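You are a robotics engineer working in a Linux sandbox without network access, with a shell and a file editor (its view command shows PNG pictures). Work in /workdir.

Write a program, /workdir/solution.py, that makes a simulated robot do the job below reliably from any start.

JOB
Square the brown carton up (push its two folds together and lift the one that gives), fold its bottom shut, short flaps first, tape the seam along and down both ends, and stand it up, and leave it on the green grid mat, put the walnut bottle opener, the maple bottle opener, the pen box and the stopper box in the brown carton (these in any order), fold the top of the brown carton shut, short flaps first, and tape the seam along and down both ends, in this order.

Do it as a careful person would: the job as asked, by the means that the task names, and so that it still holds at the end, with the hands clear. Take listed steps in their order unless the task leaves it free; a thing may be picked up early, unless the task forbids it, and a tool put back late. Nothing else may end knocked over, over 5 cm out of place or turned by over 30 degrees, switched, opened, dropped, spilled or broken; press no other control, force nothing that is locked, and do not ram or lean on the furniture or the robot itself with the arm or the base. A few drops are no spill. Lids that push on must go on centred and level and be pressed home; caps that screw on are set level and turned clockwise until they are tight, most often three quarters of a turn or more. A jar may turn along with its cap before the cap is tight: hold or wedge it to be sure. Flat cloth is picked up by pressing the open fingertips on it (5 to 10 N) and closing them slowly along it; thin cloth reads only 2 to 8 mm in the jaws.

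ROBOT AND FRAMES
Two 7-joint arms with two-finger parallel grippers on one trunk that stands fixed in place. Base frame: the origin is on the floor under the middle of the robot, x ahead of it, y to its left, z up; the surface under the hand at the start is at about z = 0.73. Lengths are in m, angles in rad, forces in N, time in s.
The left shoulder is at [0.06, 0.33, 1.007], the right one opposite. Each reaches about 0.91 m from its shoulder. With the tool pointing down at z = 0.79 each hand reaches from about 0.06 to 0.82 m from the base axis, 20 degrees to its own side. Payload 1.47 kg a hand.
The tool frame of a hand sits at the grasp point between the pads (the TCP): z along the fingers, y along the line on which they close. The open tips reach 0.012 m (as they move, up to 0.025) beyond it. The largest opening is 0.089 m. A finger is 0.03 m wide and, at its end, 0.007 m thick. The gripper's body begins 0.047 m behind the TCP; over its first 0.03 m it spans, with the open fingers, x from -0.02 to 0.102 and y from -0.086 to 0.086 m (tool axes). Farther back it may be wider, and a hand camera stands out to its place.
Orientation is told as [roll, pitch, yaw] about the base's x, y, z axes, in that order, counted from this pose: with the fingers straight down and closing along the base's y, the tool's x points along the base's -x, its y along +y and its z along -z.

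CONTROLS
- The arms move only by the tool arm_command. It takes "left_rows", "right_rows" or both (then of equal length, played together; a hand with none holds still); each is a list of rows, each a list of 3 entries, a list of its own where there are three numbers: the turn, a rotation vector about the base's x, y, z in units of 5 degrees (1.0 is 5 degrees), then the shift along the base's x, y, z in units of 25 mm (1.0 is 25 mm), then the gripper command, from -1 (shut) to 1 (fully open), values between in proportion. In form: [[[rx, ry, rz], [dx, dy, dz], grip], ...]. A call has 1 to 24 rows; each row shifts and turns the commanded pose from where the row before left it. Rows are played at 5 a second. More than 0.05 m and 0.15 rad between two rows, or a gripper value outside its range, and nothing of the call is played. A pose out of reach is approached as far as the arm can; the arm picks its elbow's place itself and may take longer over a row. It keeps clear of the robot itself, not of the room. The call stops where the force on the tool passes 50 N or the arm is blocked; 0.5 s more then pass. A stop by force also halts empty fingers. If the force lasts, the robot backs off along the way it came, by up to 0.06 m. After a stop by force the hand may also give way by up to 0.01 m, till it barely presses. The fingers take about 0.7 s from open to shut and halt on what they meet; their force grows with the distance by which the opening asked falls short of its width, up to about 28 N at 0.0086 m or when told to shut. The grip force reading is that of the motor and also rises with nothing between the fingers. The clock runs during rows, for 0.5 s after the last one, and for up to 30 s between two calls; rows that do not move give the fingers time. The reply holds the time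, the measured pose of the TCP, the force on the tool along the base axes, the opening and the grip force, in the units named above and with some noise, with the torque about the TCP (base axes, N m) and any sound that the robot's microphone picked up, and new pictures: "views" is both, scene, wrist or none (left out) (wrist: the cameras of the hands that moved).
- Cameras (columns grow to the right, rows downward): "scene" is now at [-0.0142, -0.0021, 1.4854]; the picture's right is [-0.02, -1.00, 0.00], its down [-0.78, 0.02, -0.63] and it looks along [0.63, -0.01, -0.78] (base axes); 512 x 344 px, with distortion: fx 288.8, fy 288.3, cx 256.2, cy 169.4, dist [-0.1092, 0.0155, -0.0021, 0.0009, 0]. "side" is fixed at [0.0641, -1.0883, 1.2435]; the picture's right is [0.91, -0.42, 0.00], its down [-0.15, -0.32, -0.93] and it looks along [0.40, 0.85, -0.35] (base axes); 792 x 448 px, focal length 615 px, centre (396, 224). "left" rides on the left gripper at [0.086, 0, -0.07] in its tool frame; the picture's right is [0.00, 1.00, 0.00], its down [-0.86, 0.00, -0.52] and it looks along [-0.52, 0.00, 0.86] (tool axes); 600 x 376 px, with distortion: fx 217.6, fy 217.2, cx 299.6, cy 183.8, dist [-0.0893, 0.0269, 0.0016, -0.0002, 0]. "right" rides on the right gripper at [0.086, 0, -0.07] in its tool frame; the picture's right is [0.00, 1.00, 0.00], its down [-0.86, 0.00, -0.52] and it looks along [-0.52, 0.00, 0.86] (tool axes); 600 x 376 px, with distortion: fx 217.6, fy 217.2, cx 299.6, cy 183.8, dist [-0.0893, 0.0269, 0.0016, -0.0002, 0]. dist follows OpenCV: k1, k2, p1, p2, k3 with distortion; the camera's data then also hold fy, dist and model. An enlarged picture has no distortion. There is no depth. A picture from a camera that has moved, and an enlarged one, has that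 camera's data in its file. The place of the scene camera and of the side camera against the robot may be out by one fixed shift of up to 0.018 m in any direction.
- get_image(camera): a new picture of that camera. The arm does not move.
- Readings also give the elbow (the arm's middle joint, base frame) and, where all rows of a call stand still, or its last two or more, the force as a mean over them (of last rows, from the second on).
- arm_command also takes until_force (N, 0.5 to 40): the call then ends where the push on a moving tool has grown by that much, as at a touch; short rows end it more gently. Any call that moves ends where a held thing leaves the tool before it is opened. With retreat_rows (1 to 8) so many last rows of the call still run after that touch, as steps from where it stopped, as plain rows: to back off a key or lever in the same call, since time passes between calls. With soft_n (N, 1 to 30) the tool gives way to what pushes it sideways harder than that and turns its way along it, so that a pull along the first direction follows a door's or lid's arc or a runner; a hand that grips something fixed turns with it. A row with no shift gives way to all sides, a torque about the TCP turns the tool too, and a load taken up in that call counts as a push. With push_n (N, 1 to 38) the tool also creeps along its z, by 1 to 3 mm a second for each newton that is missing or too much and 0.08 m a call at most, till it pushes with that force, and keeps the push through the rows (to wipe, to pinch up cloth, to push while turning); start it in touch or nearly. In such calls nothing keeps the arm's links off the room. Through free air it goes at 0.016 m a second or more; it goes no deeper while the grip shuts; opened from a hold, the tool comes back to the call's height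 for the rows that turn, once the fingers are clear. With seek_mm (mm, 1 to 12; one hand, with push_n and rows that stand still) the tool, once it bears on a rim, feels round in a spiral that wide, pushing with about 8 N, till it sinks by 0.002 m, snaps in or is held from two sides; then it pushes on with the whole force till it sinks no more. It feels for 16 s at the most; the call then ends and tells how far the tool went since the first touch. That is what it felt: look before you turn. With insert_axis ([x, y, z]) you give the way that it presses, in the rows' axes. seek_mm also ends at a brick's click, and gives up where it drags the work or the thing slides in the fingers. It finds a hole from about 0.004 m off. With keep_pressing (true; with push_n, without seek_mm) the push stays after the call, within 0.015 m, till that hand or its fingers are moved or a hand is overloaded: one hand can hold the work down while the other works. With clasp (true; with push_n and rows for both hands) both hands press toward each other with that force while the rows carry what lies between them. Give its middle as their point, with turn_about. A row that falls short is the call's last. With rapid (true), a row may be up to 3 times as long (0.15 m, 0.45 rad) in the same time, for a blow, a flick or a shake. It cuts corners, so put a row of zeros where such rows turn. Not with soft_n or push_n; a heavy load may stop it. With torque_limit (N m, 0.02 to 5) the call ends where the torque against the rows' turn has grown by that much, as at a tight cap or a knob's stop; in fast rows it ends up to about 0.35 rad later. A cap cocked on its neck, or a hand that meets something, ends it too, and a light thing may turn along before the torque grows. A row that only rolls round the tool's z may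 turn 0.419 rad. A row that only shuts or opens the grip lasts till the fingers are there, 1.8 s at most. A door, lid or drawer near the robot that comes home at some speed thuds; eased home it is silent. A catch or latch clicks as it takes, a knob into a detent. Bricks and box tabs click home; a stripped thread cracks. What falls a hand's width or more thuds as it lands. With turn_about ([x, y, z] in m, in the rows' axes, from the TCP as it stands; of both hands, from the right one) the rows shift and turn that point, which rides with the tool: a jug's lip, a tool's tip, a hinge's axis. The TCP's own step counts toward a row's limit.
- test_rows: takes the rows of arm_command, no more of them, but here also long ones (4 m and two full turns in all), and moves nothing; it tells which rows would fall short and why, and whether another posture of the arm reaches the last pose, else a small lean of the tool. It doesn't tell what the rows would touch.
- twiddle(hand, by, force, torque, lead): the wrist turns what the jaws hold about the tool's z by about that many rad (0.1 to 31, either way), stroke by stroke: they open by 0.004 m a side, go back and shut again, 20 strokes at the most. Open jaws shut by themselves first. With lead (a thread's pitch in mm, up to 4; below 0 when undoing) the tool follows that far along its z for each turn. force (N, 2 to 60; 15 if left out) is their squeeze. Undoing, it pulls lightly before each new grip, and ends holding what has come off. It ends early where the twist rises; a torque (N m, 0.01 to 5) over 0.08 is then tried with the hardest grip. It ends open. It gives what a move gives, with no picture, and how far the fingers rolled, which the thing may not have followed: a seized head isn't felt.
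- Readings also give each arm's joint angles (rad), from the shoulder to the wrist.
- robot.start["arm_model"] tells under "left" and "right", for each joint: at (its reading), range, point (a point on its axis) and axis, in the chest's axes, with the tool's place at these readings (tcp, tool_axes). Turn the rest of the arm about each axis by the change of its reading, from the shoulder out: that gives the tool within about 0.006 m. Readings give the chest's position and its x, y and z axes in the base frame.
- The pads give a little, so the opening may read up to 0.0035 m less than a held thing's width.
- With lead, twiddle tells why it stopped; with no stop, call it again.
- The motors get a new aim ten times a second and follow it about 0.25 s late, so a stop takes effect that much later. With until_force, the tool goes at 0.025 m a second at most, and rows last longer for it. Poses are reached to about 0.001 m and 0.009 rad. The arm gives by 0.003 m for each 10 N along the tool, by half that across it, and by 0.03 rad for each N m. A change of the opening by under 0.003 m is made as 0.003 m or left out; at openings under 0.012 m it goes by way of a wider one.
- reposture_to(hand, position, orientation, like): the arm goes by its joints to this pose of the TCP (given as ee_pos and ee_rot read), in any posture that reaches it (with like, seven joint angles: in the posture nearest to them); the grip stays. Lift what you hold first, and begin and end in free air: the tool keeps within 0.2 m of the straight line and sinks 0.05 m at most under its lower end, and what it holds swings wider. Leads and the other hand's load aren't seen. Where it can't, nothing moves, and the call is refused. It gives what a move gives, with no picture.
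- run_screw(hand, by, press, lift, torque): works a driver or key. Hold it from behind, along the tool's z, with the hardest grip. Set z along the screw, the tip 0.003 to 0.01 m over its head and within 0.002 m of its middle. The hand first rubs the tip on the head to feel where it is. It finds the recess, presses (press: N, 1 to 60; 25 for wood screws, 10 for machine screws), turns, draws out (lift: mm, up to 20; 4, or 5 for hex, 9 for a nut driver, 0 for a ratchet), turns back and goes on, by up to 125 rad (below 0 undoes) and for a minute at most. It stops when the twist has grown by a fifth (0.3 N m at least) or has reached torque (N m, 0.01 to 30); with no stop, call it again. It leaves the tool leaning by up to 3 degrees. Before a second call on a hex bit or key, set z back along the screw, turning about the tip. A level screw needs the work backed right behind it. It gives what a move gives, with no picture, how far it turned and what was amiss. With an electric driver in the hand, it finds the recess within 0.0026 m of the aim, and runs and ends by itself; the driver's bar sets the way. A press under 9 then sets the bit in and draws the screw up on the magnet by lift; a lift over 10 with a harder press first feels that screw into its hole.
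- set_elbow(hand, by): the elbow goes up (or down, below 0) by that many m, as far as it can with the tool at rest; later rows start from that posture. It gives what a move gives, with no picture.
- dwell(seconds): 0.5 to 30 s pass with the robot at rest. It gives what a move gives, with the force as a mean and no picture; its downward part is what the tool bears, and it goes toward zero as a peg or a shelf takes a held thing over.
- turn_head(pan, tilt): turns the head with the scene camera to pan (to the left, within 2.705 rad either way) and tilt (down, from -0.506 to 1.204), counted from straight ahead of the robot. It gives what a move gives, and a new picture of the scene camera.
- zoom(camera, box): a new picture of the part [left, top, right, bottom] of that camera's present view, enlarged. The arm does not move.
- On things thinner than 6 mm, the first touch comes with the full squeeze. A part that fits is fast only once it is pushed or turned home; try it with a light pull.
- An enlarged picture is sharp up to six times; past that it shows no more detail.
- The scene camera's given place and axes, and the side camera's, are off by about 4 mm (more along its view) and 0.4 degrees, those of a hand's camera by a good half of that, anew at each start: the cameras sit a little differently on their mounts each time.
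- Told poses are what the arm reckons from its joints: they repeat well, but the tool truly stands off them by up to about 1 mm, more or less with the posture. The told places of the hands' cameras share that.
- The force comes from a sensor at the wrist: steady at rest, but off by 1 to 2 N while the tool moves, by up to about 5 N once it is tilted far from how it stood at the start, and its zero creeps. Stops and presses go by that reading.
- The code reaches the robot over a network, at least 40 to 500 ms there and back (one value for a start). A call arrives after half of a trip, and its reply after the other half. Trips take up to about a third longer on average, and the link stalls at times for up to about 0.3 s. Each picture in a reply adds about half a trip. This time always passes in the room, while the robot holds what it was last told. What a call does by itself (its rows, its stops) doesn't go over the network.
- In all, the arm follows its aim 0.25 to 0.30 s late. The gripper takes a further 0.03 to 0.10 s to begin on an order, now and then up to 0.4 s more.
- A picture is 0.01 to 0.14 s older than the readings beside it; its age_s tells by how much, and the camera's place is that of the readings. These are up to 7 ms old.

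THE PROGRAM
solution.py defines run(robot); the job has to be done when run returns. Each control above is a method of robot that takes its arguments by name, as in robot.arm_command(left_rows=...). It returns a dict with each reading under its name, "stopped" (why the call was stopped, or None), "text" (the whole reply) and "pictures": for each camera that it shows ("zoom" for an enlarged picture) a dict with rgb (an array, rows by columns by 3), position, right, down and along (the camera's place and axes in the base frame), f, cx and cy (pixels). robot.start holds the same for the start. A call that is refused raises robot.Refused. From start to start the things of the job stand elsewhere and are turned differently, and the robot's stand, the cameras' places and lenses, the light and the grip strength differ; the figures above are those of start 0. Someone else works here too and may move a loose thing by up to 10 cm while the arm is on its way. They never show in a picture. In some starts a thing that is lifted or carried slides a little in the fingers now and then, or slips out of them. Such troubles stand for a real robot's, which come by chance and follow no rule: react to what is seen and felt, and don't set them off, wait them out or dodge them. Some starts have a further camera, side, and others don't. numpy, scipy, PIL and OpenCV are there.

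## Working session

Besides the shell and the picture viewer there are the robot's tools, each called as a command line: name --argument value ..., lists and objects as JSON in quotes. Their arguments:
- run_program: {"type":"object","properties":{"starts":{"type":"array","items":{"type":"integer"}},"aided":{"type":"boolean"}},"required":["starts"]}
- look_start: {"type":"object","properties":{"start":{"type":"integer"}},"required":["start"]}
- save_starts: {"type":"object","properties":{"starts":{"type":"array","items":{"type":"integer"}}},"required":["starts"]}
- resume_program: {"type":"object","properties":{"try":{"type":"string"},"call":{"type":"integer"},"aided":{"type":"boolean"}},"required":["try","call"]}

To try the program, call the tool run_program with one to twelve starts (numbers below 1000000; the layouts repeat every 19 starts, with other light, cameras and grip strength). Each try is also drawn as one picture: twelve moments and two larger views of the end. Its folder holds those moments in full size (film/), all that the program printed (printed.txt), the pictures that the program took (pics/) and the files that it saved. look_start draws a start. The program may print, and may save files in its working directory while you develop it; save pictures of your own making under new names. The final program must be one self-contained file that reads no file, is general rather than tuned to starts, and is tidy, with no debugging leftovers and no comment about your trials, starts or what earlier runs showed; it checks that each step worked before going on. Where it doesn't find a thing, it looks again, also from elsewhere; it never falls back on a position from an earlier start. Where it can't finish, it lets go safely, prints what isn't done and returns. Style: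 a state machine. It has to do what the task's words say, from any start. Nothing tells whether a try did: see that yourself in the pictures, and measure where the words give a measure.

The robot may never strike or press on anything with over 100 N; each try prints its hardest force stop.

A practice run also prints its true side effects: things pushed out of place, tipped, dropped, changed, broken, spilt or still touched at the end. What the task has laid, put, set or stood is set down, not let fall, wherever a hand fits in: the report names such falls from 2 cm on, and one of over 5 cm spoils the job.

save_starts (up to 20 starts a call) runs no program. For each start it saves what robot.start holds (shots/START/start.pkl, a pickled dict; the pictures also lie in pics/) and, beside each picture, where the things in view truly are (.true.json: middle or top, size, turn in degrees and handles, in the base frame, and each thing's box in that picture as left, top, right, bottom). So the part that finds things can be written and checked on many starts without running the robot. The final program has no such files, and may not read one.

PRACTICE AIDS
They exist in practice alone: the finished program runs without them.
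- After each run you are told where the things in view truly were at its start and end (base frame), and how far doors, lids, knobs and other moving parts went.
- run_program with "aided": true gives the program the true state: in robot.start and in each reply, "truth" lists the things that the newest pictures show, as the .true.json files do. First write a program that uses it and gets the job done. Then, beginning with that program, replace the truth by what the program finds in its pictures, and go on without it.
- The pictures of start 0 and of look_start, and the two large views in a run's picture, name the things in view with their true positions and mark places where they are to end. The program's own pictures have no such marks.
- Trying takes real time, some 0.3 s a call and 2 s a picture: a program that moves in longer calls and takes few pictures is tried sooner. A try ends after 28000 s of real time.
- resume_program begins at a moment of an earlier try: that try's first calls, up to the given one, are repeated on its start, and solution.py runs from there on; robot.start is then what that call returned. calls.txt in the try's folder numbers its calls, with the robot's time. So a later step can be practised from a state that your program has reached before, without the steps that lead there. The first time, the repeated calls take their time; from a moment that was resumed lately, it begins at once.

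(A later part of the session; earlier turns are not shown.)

```bash
cd /workdir && cat src/d_job.py
```

```text
# ---------------------------------------------------------------- the job

POSTURE = {
    'park': {'left': [-0.3, 0.0, 0.0, 2.1, 0.0, 1.0, -0.6], 'right': [0.3, 0.0, 0.0, 2.1, 0.0, 1.0, 0.6]},
    'fold': {'left': [0.5, 0.6, 0.1, 1.6, 0.0, 0.9, 2.2], 'right': [0.0, 0.4, 0.0, 1.9, 0.0, 0.9, -1.5]},
    'upend': [0.87, 0.18, 0.22, 2.35, -2.35, 0.72, 1.31],
    'pinch': {'left': [0.3, 0.6, 0.3, 1.3, 0.0, 0.9, 0.8], 'right': [0.0, 0.4, 0.0, 1.5, 0.0, 1.1, 0.0]},
    'gun': [-0.3, 0.3, 0.0, 1.8, 0.0, 0.9, 2.5],
    'clasp': {'left': [0.6, 0.3, -0.3, 2.3, 1.9, 1.1, -2.5], 'right': [-0.6, 0.9, 0.4, 1.4, 0.6, 1.5, -2.2]},
}
PARK = {'left': vec(0.36, 0.52, 1.12), 'right': vec(0.36, -0.56, 1.12)}


class Job:
    """The state machine: each state is a method that returns the name of the next one."""

    def __init__(self, robot):
        self.robot = robot
        self.arms = Arms(robot)
        self.eyes = Eyes(robot, self.arms)
        self.mat = self.work = self.box = self.gun_home = self.spot = None
        self.goods = {}
        self.upright = False
        self.waiting = list(GOODS)

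    def park(self, hand):
        self.arms.swing_to(hand, PARK[hand], tool(-EZ, EX), POSTURE['park'][hand])

    # -- looking round

    def survey(self):
        for hand in HANDS:
            self.park(hand)
        self.mat, self.goods, self.gun_home = self.eyes.table()
        return 'square'

    def goods_edge(self):
        """The y of the goods' rightmost corner."""
        return min(corner[1] for name, place in self.goods.items() for corner in outline(place, GOODS[name].size))

    # -- squaring

    def square(self):
        arms, mat = self.arms, self.mat.point
        flat = self.eyes.flat_carton()
        fold = {'left': flat.at(0, 0.11, 0), 'right': flat.at(0, -0.26, 0)}
        out = {hand: SIDE[hand] * flat.ey for hand in HANDS}
        for hand in HANDS:
            arms.swing_to(hand, fold[hand] + 0.02 * out[hand] + 0.17 * EZ, tool(-EZ, out[hand]), POSTURE['fold'][hand])
        arms.move(**{hand: [Aim(fold[hand] + 0.021 * out[hand] + 0.09 * EZ, width=0.05)] for hand in HANDS})
        arms.move(step=0.012, **{hand: [Aim(fold[hand] + 0.021 * out[hand] + 0.025 * EZ)] for hand in HANDS})
        arms.shift('left', -0.003 * out['left'])
        if not arms.shift('right', -0.026 * out['right'], step=0.001, touch=4):
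            raise Trouble('the folds were not where they were seen')
        arms.shift('right', -0.005 * out['right'], rest=2)

        contact = vec(-0.015, 0, 0.018)
        axes = dict(arms.axes)
        offset = {hand: arms.point[hand] + axes[hand] @ contact - fold[hand] for hand in HANDS}
        corner = flat.at(0, -0.11, 0)
        stage = vec(np.clip(0.54, mat[0] - 0.08, mat[0] + 0.02),
                    min(self.goods_edge() - 0.065, max(0.0, mat[1] + 0.11)) - 0.22, TABLE)

        def hold(opened, raised, lean, carried):
            """Both hands at the folds, with the carton opened and its front wall raised about their corner."""
            yaw = turn(EZ, -flat.yaw * carried)
            along, pivot = yaw @ flat.ey, corner + (stage - corner) * carried
            left = pivot + yaw @ offset['left'] + 0.22 * (cos(raised) * along + sin(raised) * EZ)
            right = pivot + yaw @ offset['right'] + 0.15 * (sin(opened - raised) * EZ - cos(opened - raised) * along)
            left_axes, right_axes = turn(np.cross(EZ, along), lean) @ yaw @ axes['left'], yaw @ axes['right']
            return Aim(left - left_axes @ contact, left_axes), Aim(right - right_axes @ contact, right_axes)

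        keys = vec([0, 0, 0, 0], [30, 30, 4, 0], [38, 38, 6, 0.1], [60, 40, 10, 0.6], [90, 45, 10, 1],
                   [115, 52, 10, 1], [105, 42, 14, 1], [98, 25, 22, 1], [95, 8, 24, 1])
        for begin, end in zip(keys, keys[1:]):
            count = int(np.abs((end - begin) * [1, 1, 1, 40]).max() / 2.5) + 1
            left, right = zip(*(hold(*key) for key in np.linspace(begin, end, count + 1)[1:]))
            arms.move(left=left, right=right)
        arms.shift('right', -0.06 * EY, step=0.004)
        arms.shift('left', 0.025 * EY, step=0.003)
        arms.move(left=[Aim(arms.point['left'] + vec(0, 0.03, 0.12)), Aim(arms.point['left'] + vec(-0.05, 0.12, 0.25))],
                  right=[Aim(arms.point['right'] + vec(0, -0.03, 0.08)), Aim(arms.point['right'] + vec(0, -0.1, 0.15))])
        self.park('right')
        self.box = Place(stage[0], stage[1] + 0.11, TABLE, 0, 60)
        return 'upend'

    def upend(self):
        """Takes the lying carton by its upper bottom flap and stands it on its top flaps."""
        arms = self.arms
        box = self.eyes.lying_carton(self.box)
        hinge = box.at(-HALF_HIGH, 0.02 - HALF_WIDE * cos(box.shear), 0.15 * sin(box.shear) + 0.005)

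        def pitched(degrees):
            return box.axes @ turn(EY, degrees) @ turn(EZ, -35) @ tool(EX, -EY)

        flap = hinge + box.axes @ vec(-0.064, 0, 0.003)
        raised = hinge + box.axes @ turn(EY, 25) @ vec(-0.064, 0, 0)
        ahead = pitched(25)[:, 2]
        arms.swing_to('left', flap - 0.08 * ahead + 0.05 * EZ, pitched(25), POSTURE['upend'])
        arms.go('left', Aim(flap - 0.06 * ahead, width=0.08), Aim(flap), step=0.02)
        arms.go('left', *(Aim(flap + (raised - flap) * k, width=0.08 * (1 - k), rows=2) for k in (0.25, 0.5, 0.75, 1)),
                rest=4)
        x = 0.06 + max(0.0, self.mat.point[0] - 0.06 - box.point[0])
        y = 0.04 - HALF_WIDE * cos(box.shear)
        arms.go('left', Aim(raised + 0.02 * box.ex + 0.07 * EZ, pitched(45)), Aim(box.at(x - 0.02, y, 0.27), pitched(80)),
                Aim(box.at(x + 0.005, y, 0.27), pitched(100)), step=0.01, swing=0.05)
        arms.go('left', Aim(box.at(x + 0.005, y, 0.249)), Aim(box.at(x, y, 0.239), pitched(90)), step=0.005, swing=0.05)
        arms.go('left', Aim(width=0.04, rows=4), Aim(box.at(x, y + 0.05, 0.30)), Aim(box.at(x - 0.05, y + 0.25, 0.33)), step=0.025)
        centre = box.at(x - HALF_WIDE * sin(box.shear), y - 0.02, HALF_HIGH + FLAP)
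        self.box = Place(*centre, box.yaw, box.shear)
        return 'overfold'

    def overfold(self):
        """Bends the upright creases past square, so that they stay so, and sets the carton at the work place."""
        arms, mat = self.arms, self.mat.point
        box = self.eyes.standing_carton(self.box)

        def hold(place, lift):
            axes = turn(EZ, place.shear - 90) @ tool(-EZ, place.ex)
            return {hand: Aim(place.at(0, SIDE[hand] * HALF_LONG, 0.101 + lift), axes) for hand in HANDS}

        for hand, aim in hold(box, 0.085).items():
            arms.swing_to(hand, aim.point, aim.axes, POSTURE['pinch'][hand])
        arms.move(step=0.02, **{hand: [Aim(width=0.05, rows=2), aim, Aim(width=0, rows=5)] for hand, aim in hold(box, 0).items()})
        work = Place(np.clip(0.55, mat[0] - 0.04, mat[0] + 0.04),
                     np.clip(-0.15, mat[1] - 0.04, min(mat[1] + 0.09, self.goods_edge() - 0.145)), box.point[2], WORK_YAW)
        keys = [hold(box, 0.01)] + [hold(Place(*box.point, box.yaw, shear), 0.01) for shear in (140, 90)]
        keys += [hold(Place(*(box.point + (work.point - box.point) * k), box.yaw + (work.yaw - box.yaw) * k), 0.01)
                 for k in np.linspace(0.2, 1, 5)]
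        arms.move(step=0.015, swing=0.06, **{hand: [key[hand] for key in keys] for hand in HANDS})
        arms.move(step=0.005, **{hand: [aim, Aim(width=0.04, rows=4)] for hand, aim in hold(work, 0).items()})
        arms.move(step=0.02, **{hand: [aim] for hand, aim in hold(work, 0.06).items()})
        self.work = self.box = work
        return 'short_flaps'

    # -- flaps

    def short_flaps(self):
        """Folds both short flaps against each other; the right hand's open fingers end holding both down."""
        arms = self.arms
        box = self.box = self.eyes.standing_carton(self.box)

        def on_flap(side, x, angle, radius, gap):
            """A point over the outer face of a short flap."""
            gap += BOARD / 2
            return box.at(x, side * (HALF_LONG - radius * sin(angle) + gap * cos(angle)),
                          HALF_HIGH - 0.004 + radius * cos(angle) + gap * sin(angle))

        def left(angle, radius=0.0, gap=0.0):
            lean = np.interp(angle, [40, 90], [20, 38])
            axes = leaning(box.ey, box.ey, lean)
            tip = on_flap(1, 0.018, angle, radius + 0.041, gap + FINGER_HALF * abs(cos(angle + lean)))
            return Aim(tip - tip_reach(0) * axes[:, 2], axes, 0)

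        def right(angle, radius=0.0, gap=0.0):
            tip = on_flap(-1, 0.018, angle, radius + np.interp(angle, [0, 55, 90], [0.047, 0.056, 0.067]), gap)
            return Aim(tip + WIDEST / 2 * box.ey + tip_reach(WIDEST) * EZ, tool(-EZ, box.ex), WIDEST)

        arms.wind('left', Aim(box.at(0.018, HALF_LONG + 0.06, 0.19), left(0).axes, 0))
        arms.wind('right', right(0, 0.1, 0.015))
        arms.move(left=[left(0, 0.06, 0.02)], right=[right(0, 0.065, 0.015)])
        arms.move(left=[left(0, 0, 0.015)], right=[right(0, 0, 0.015)], step=0.02)
        both = np.linspace(0, 55, 12)
        arms.move(left=[left(a) for a in both], right=[right(a) for a in both])
        arms.go('left', *(left(a) for a in np.linspace(60, 96, 8)))
        arms.go('right', *(right(a) for a in np.linspace(60, 93, 8)), rest=2)
        arms.go('left', Aim(arms.point['left'] + 0.02 * EZ + 0.01 * box.ey), Aim(box.at(0.0, HALF_LONG + 0.06, 0.15)), step=0.02)
        return 'long_flaps'

    def crease(self, hand, angle, back=0.0, width=None):
        """A hand at the end of a long flap: the left hand takes the near one, the right hand the far one."""
        side, box = SIDE[hand], self.box
        roll = turn(box.ey, side * angle)
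        axes = roll @ leaning(side * box.ey, side * box.ey, 57)
        point = box.at(-side * HALF_WIDE, side * 0.106, HALF_HIGH) + roll @ (0.064 * EZ)
        return Aim(point - back * axes[:, 2], axes, width)

    def long_flaps(self):
        """Creases each long flap with a pinch, then shuts both with the left hand's fingers astride the seam."""
        arms, box = self.arms, self.box
        for hand in HANDS:
            if hand == 'right':
                arms.go(hand, Aim(arms.point[hand] + 0.11 * EZ), self.crease(hand, 0, 0.1, 0.04), step=0.03)
            arms.go(hand, self.crease(hand, 0, 0.06, 0.04), self.crease(hand, 0), Aim(width=0, rows=4), step=0.02)
            arms.go(hand, *(self.crease(hand, angle) for angle in np.linspace(5, 68, 14)))
        arms.move(**{hand: [self.crease(hand, angle) for angle in np.linspace(63, 42, 5)] for hand in HANDS})
        arms.move(step=0.02, **{hand: [Aim(width=0.03, rows=3), self.crease(hand, 42, 0.08)] for hand in HANDS})
        arms.move(**{hand: [Aim(box.at(0, SIDE[hand] * 0.24, 0.2), leaning(box.ex, SIDE[hand] * box.ey, 20))] for hand in HANDS})
        return 'shut'

    def shut(self):
        arms = self.arms
        box = self.box = self.eyes.standing_carton(self.box)
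        axes = leaning(-box.ey, box.ey, 40)

        def astride(angle, lift=0.0):
            width = min(WIDEST, 2 * (HALF_WIDE - 0.057 * sin(angle) + BOARD / 2 * cos(angle)))
            tips = box.at(0, 0.075, HALF_HIGH + 0.057 * cos(angle) + BOARD / 2 * sin(angle) + lift)
            return Aim(tips - axes @ vec(-0.015, 0, tip_reach(width)), axes, width)

        arms.go('left', Aim(box.at(0, 0.2, 0.2), axes, WIDEST), astride(36, 0.04), rest=2)
        free = arms.force('left')
        arms.go('left', astride(36), *(astride(angle) for angle in np.linspace(40, 90, 13)), astride(90, -0.007), step=0.015, rest=2)
        arms.press('left', -EZ, 16, free, 1800, 0.015)
        return 'take_gun'

    # -- tape

    def gun_grasp(self, gun, lift=0.0, width=None):
        return Aim(gun.at(*GUN_GRASP) + lift * EZ, gun.axes @ GUN_HOLD, width)

    def roller(self, along, over, tilt):
        """The right hand's pose that puts the roller at a place in the seam's plane, with the handle leaning ahead."""
        box = self.box
        gun = turn(-box.ex, tilt) @ np.column_stack([-EZ, -box.ey, -box.ex])
        point = box.at(0, along, HALF_HIGH + BOARD / 2 + over)
        return Aim(point + gun @ (GUN_GRASP - GUN_ROLLER), gun @ GUN_HOLD)

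    def gun_ready(self):
        """The pose between the gun's place and the carton, with the wrist already bent back."""
        near = self.roller(-0.26, 0, -40)
        return Aim(vec(0.62, near.point[1], 1.1), turn(EZ, -38) @ near.axes)

    def take_gun(self):
        arms = self.arms
        above = self.gun_grasp(self.gun_home, 0.16)
        arms.go('right', Aim(vec(above.point[0] - 0.05, min(above.point[1], self.box.point[1] - 0.28), 1.05)))
        arms.swing_to('right', above.point, above.axes, POSTURE['gun'])
        gun = self.eyes.gun(self.gun_home)
        arms.go('right', self.gun_grasp(gun, 0.05, 0.05), self.gun_grasp(gun), Aim(width=0, rows=5), step=0.02)
        arms.go('right', self.gun_grasp(gun, 0.1), step=0.02)
        return 'first_end'

    def first_end(self):
        arms, box = self.arms, self.box
        wall = -(HALF_LONG + BOARD / 2 + ROLLER_RADIUS)
        ready = self.gun_ready()
        arms.go('right', Aim(vec(0.58, ready.point[1], 1.0)))
        arms.wind('right', ready)
        arms.go('right', self.roller(wall - 0.03, -0.03, -40), step=0.03)
        arms.go('right', self.roller(wall - 0.008, -0.048, -40), step=0.01, rest=3)
        free = arms.force('right')
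        pressed = wall - 0.008 + arms.press('right', box.ey, 4.6, free, 900, 0.03)
        edge = pressed - 0.006
        arms.go('right', self.roller(edge + 0.004, -0.002, -25), self.roller(edge + 0.0025, 0.008, -20),
                self.roller(edge + 0.0055, 0.016, -10), self.roller(edge + 0.03, 0.016, 10), step=0.005, swing=0.1, rest=3)
        self.free = arms.force('right')
        self.over = 0.016 - arms.press('right', -EZ, 5.5, self.free, 3000, 0.014)
        self.edge = edge
        arms.go('right', self.roller(-0.04, self.over, 10), step=0.005)
        return 'seam'

    def seam(self):
        arms, box = self.arms, self.box
        arms.shift('left', 0.025 * EZ, step=0.005)
        arms.go('left', Aim(box.at(0, 0.25, 0.17)), Aim(vec(0.55, 0.33, 1.2), leaning(-box.ey, box.ey, 10), 0.045))
        far = self.edge + 2 * (HALF_LONG + BOARD / 2 + ROLLER_RADIUS)
        path = [self.roller(along, self.over - 0.002 * sin(tilt) ** 2, tilt)
                for along, tilt in zip(np.linspace(-0.04, far - 0.022, 16), np.linspace(10, 65, 16))]
        arms.go('right', *path[1:], step=0.009, rest=2)
        self.far = far
        return 'last_end'

    def last_end(self):
        arms, box, far = self.arms, self.box, self.far
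        back = unit(box.ey - box.ex)
        axes = leaning(-back, back, 17)
        tips = box.at(0, 0, HALF_HIGH + BOARD / 2) - axes @ vec(-FINGER_HALF, 0, tip_reach(0.045))
        arms.go('left', Aim(box.at(0, 0.2, 0.31), axes), Aim(box.at(0, 0.07, 0.21)), Aim(tips + 0.05 * EZ), Aim(tips + 0.004 * EZ), rest=3)
        arms.press('left', -EZ, 10, arms.force('left'), 1500, 0.025)
        return 'down_end'

    def down_end(self):
        arms, box, far = self.arms, self.box, self.far
        arms.go('right', self.roller(far - 0.012, self.over - 0.002, 66), self.roller(far - 0.004, 0.004, 67),
                self.roller(far - 0.001, -0.003, 68), self.roller(far - 0.001, -0.01, 70), step=0.003, rest=3)
        wall = far - 0.001 - arms.press('right', -box.ey, 3.5, self.free, 900, 0.015)
        arms.go('right', self.roller(wall, -0.055, 70), step=0.005, rest=2)
        for tilt in (48, 42, 37, 32):
            arms.go('right', self.roller(wall + max(0.0, 0.0273 * sin(66 - tilt) - 0.012), -0.055, tilt), swing=0.06, rest=2)
            if arms.heard('snap'):
                break
        else:
            raise Trouble('the tape was not cut')
        arms.go('right', self.roller(wall + 0.03, -0.05, tilt), self.roller(wall + 0.035, 0.03, 60), step=0.015)
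        return 'put_gun'

    def put_gun(self):
        arms, box = self.arms, self.box
        arms.shift('left', 0.03 * EZ, step=0.01)
        arms.go('left', Aim(box.at(0, 0.07, 0.21)), Aim(box.at(0, 0.2, 0.31)), Aim(vec(0.5, 0.33, 1.2)))
        arms.go('right', self.roller(0.05, 0.07, 40), self.roller(-0.1, 0.07, 0), self.gun_ready())
        above = self.gun_grasp(self.gun_home, 0.22)
        arms.wind('right', above)
        arms.go('right', self.gun_grasp(self.gun_home, 0.02), step=0.03, rest=2)
        arms.go('right', self.gun_grasp(self.gun_home, -0.006), step=0.003, touch=3)
        arms.go('right', Aim(width=0.05, rows=4), self.gun_grasp(self.gun_home, 0.2), step=0.03)
        return 'finish' if self.upright else 'turn_over'

    # -- standing the carton up

    def clasp(self, place, roll, gap):
        """Both hands' fingertips at the end walls of the carton, which is rolled about its length."""
        aims, rolled = {}, turn(place.ey, roll)
        for hand, level in zip(HANDS, (110, 40)):
            pitch = np.interp(roll, [0, level, 180], [22, 0, -54])
            out = SIDE[hand] * place.ey
            axes = rolled @ tool(-cos(pitch) * out - sin(pitch) * EZ, EZ)
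            away = HALF_LONG + BOARD / 2 + FINGER_HALF * abs(sin(pitch)) + gap
            over = -0.01 + np.sign(pitch) * FINGER_HALF * (1 - cos(pitch))
            aims[hand] = Aim(place.point + away * out + over * rolled[:, 2] - tip_reach(0.06) * axes[:, 2], axes, 0.06)
        return aims

    def turn_keys(self, box, gap):
        work = self.work
        air = vec(work.point[0] - 0.03, work.point[1] - 0.0, 0.92)
        down = vec(*work.point[:2], TABLE + HALF_HIGH + 0.003)
        keys = [(box.point + 0.025 * EZ, box.yaw, 0)] + [(air, work.yaw, roll) for roll in range(10, 181, 10)]
        keys += [(down + 0.03 * EZ, work.yaw, 180), (down, work.yaw, 180)]
        return [self.clasp(Place(*point, yaw), roll, gap) for point, yaw, roll in keys]

    def turn_over(self):
        arms = self.arms
        box = self.eyes.standing_carton(self.box)
        for hand, aim in self.clasp(box, 0, 0.06).items():
            arms.swing_to(hand, aim.point + 0.1 * EZ, aim.axes, POSTURE['clasp'][hand])
        near = self.clasp(box, 0, 0.05), self.clasp(box, 0, 0.008)
        arms.move(step=0.025, rest=2, **{hand: [key[hand] for key in near] for hand in HANDS})
        free = {hand: arms.force(hand) for hand in HANDS}
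        for gap in np.arange(-0.002, -0.016, -0.002):
            arms.move(step=0.004, rest=2, **{hand: [aim] for hand, aim in self.clasp(box, 0, gap).items()})
            if min(SIDE[hand] * box.ey @ (arms.force(hand) - free[hand]) for hand in HANDS) > 7:
                break
        else:
            raise Trouble('the carton was not between the hands')
        keys = self.turn_keys(box, gap)
        arms.move(step=0.015, swing=0.1, **{hand: [key[hand] for key in keys[:-1]] for hand in HANDS})
        arms.move(step=0.005, **{hand: [keys[-1][hand]] for hand in HANDS})
        self.box = Place(*self.work.point[:2], TABLE + HALF_HIGH + 0.002, self.work.yaw)
        arms.move(step=0.003, **{hand: [aim] for hand, aim in self.clasp(self.box, 180, 0.01).items()})
        arms.move(**{hand: [Aim(aim.point + 0.02 * EZ), Aim(aim.point + 0.22 * EZ)]
                     for hand, aim in self.clasp(self.box, 180, 0.04).items()})
        self.upright = True
        for hand in HANDS:
            self.park(hand)
        return 'pick'

    # -- filling

    def grip_on(self, name, place, way, pitch, roll):
        """The left hand's pose round a good, with its camera toward one of the good's ends."""
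        good = GOODS[name]
        _, wide, high = good.size
        ahead = way * place.ex
        axes = turn(ahead, roll) @ leaning(ahead, -ahead, pitch)
        lowest = max(0.003, high - 0.02 - 0.03 * sin(pitch) - wide * abs(sin(roll)))
        level = lowest + FINGER_HALF * sin(pitch) + (wide / 2 + 0.007) * abs(sin(roll))
        tips = vec(*place.point[:2], TABLE + level) + good.offset * ahead
        return Aim(tips - tip_reach(wide) * axes[:, 2], axes, wide + 0.022)

    def room_at_carton(self, aim):
        """The gap between the standing carton and a hand in a pose."""
        half = aim.width / 2 + 0.0415
        corners = vec(*([x, y, -0.06] for x in (-0.02, 0.02) for y in (-half, half)),
                      [0.102, 0.025, -0.07], [0.102, -0.025, -0.07], [-0.0625, 0, -0.115], [0, 0.052, -0.12], [0, -0.052, -0.12])
        seen = np.abs(self.box.local(aim.point + corners @ aim.axes.T)[:, :2]) - (HALF_WIDE, HALF_LONG)
        return seen.max(axis=1).min() - 0.005

    def best_grip(self, name, place, pitches, rolls):
        """The way, pitch and roll of the plainest grip that the arm reaches, or None."""
        back = unit((self.arms.chain['left'].points[1] - place.point) * (1, 1, 0))

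        def merit(choice):
            aim = self.grip_on(name, place, *choice)
            if self.arms.spare_reach('left', aim) < 0.005 or choice[0] * place.ex @ back > cos(35):
                return -np.inf
            return (1000 * min(self.room_at_carton(aim), 0.012) + 100 * min(self.arms.spare_reach('left', aim), 0.04)
                    - 0.5 * abs(choice[2]) - 0.1 * choice[1] - choice[0] * place.ex @ back)

        choice = max(product((1, -1), pitches, rolls), key=merit)
        return None if merit(choice) == -np.inf else choice

    def pick(self):
        arms, name = self.arms, self.waiting[0]
        place = self.goods[name]
        choice = self.best_grip(name, place, [GOODS[name].pitch], (0, 7, -7))
        direct = choice is not None
        choice = choice or self.best_grip(name, place, (15, 25, 35, 45), (0, 7, -7, 14, -14))
        if choice is None:
            raise Trouble(f'the {name} is out of reach')
        grip = self.grip_on(name, place, *choice)
        arms.wind('left', Aim(self.hub(), grip.axes, grip.width))
        arms.go('left', Aim(grip.point - 0.12 * grip.axes[:, 2]))
        place = self.goods[name] = self.eyes.good(name, place)
        grip = self.grip_on(name, place, *choice)
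        arms.go('left', Aim(grip.point - 0.04 * grip.axes[:, 2], grip.axes), grip, Aim(width=0, rows=5), step=0.02)
        self.held = grip.axes.T @ (vec(*place.point[:2], TABLE) - grip.point)
        self.spot = self.spot or place
        self.choice = choice
        arms.go('left', Aim(grip.point + 0.03 * EZ), Aim(grip.point + 0.07 * EZ - 0.04 * grip.axes[:, 2]), step=0.025)
        arms.go('left', Aim(self.hub()))
        return 'stow' if direct else 'fetch'

    def hub(self):
        """A point in free air beside the carton."""
        return vec(self.box.point[0] - 0.03, self.box.point[1] + 0.33, 0.98)

    def set_down(self, point):
        arms = self.arms
        arms.go('left', Aim(point + 0.008 * EZ), step=0.015, rest=2)
        arms.go('left', Aim(point - 0.008 * EZ), step=0.002, touch=2.5)
        arms.go('left', Aim(width=arms.width('left') + 0.009, rows=4))

    def fetch(self):
        """Lays a good that was out of easy reach where the first one lay."""
        arms, name = self.arms, self.waiting[0]
        way, pitch, _ = self.choice
        place = Place(*self.spot.point, self.spot.yaw + (0 if way * self.spot.ex @ vec(0.9, -0.4, 0) > 0 else 180))
        grip = self.grip_on(name, place, way, pitch, 0)
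        arms.wind('left', Aim(grip.point + 0.14 * EZ, grip.axes))
        self.set_down(grip.point)
        arms.go('left', Aim(grip.point - 0.12 * grip.axes[:, 2]), step=0.025)
        self.goods[name] = place
        return 'pick'

    def stow(self):
        arms, name = self.arms, self.waiting[0]
        good = GOODS[name]
        box = self.box = self.eyes.standing_carton(self.box)

        def axes(pitch, roll):
            return turn(box.ey, roll) @ leaning(-box.ey, box.ey, pitch)

        under = sum(other.size[2] for key, other in GOODS.items()
                    if key not in self.waiting and other.berth[1] * good.berth[1] > 0)
        level = -HALF_HIGH + 1.5 * BOARD + under + good.size[1] / 2 * abs(sin(good.roll))
        berth = axes(good.pitch, good.roll)
        down = box.at(*good.berth, level) - berth @ self.held
        along = min(0.02, box.local(down)[1])
        way_in = [Aim(box.at(0, along, 0.205), axes(26, 0)), Aim(box.at(0, along, 0.105), axes(17, 0)),
                  Aim(down + 0.03 * EZ, berth)]
        arms.wind('left', Aim(self.hub(), way_in[0].axes))
        arms.go('left', way_in[0])
        arms.go('left', *way_in[1:], step=0.015, swing=0.06)
        self.set_down(down)
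        arms.go('left', Aim(arms.point['left'] - 0.012 * berth[:, 2]), *way_in[::-1], step=0.015, swing=0.06)
        arms.go('left', Aim(self.hub()))
        self.waiting.pop(0)
        if self.waiting:
            return 'pick'
        return 'short_flaps'

    def finish(self):
        for hand in HANDS:
            self.park(hand)
        return 'stop'
```

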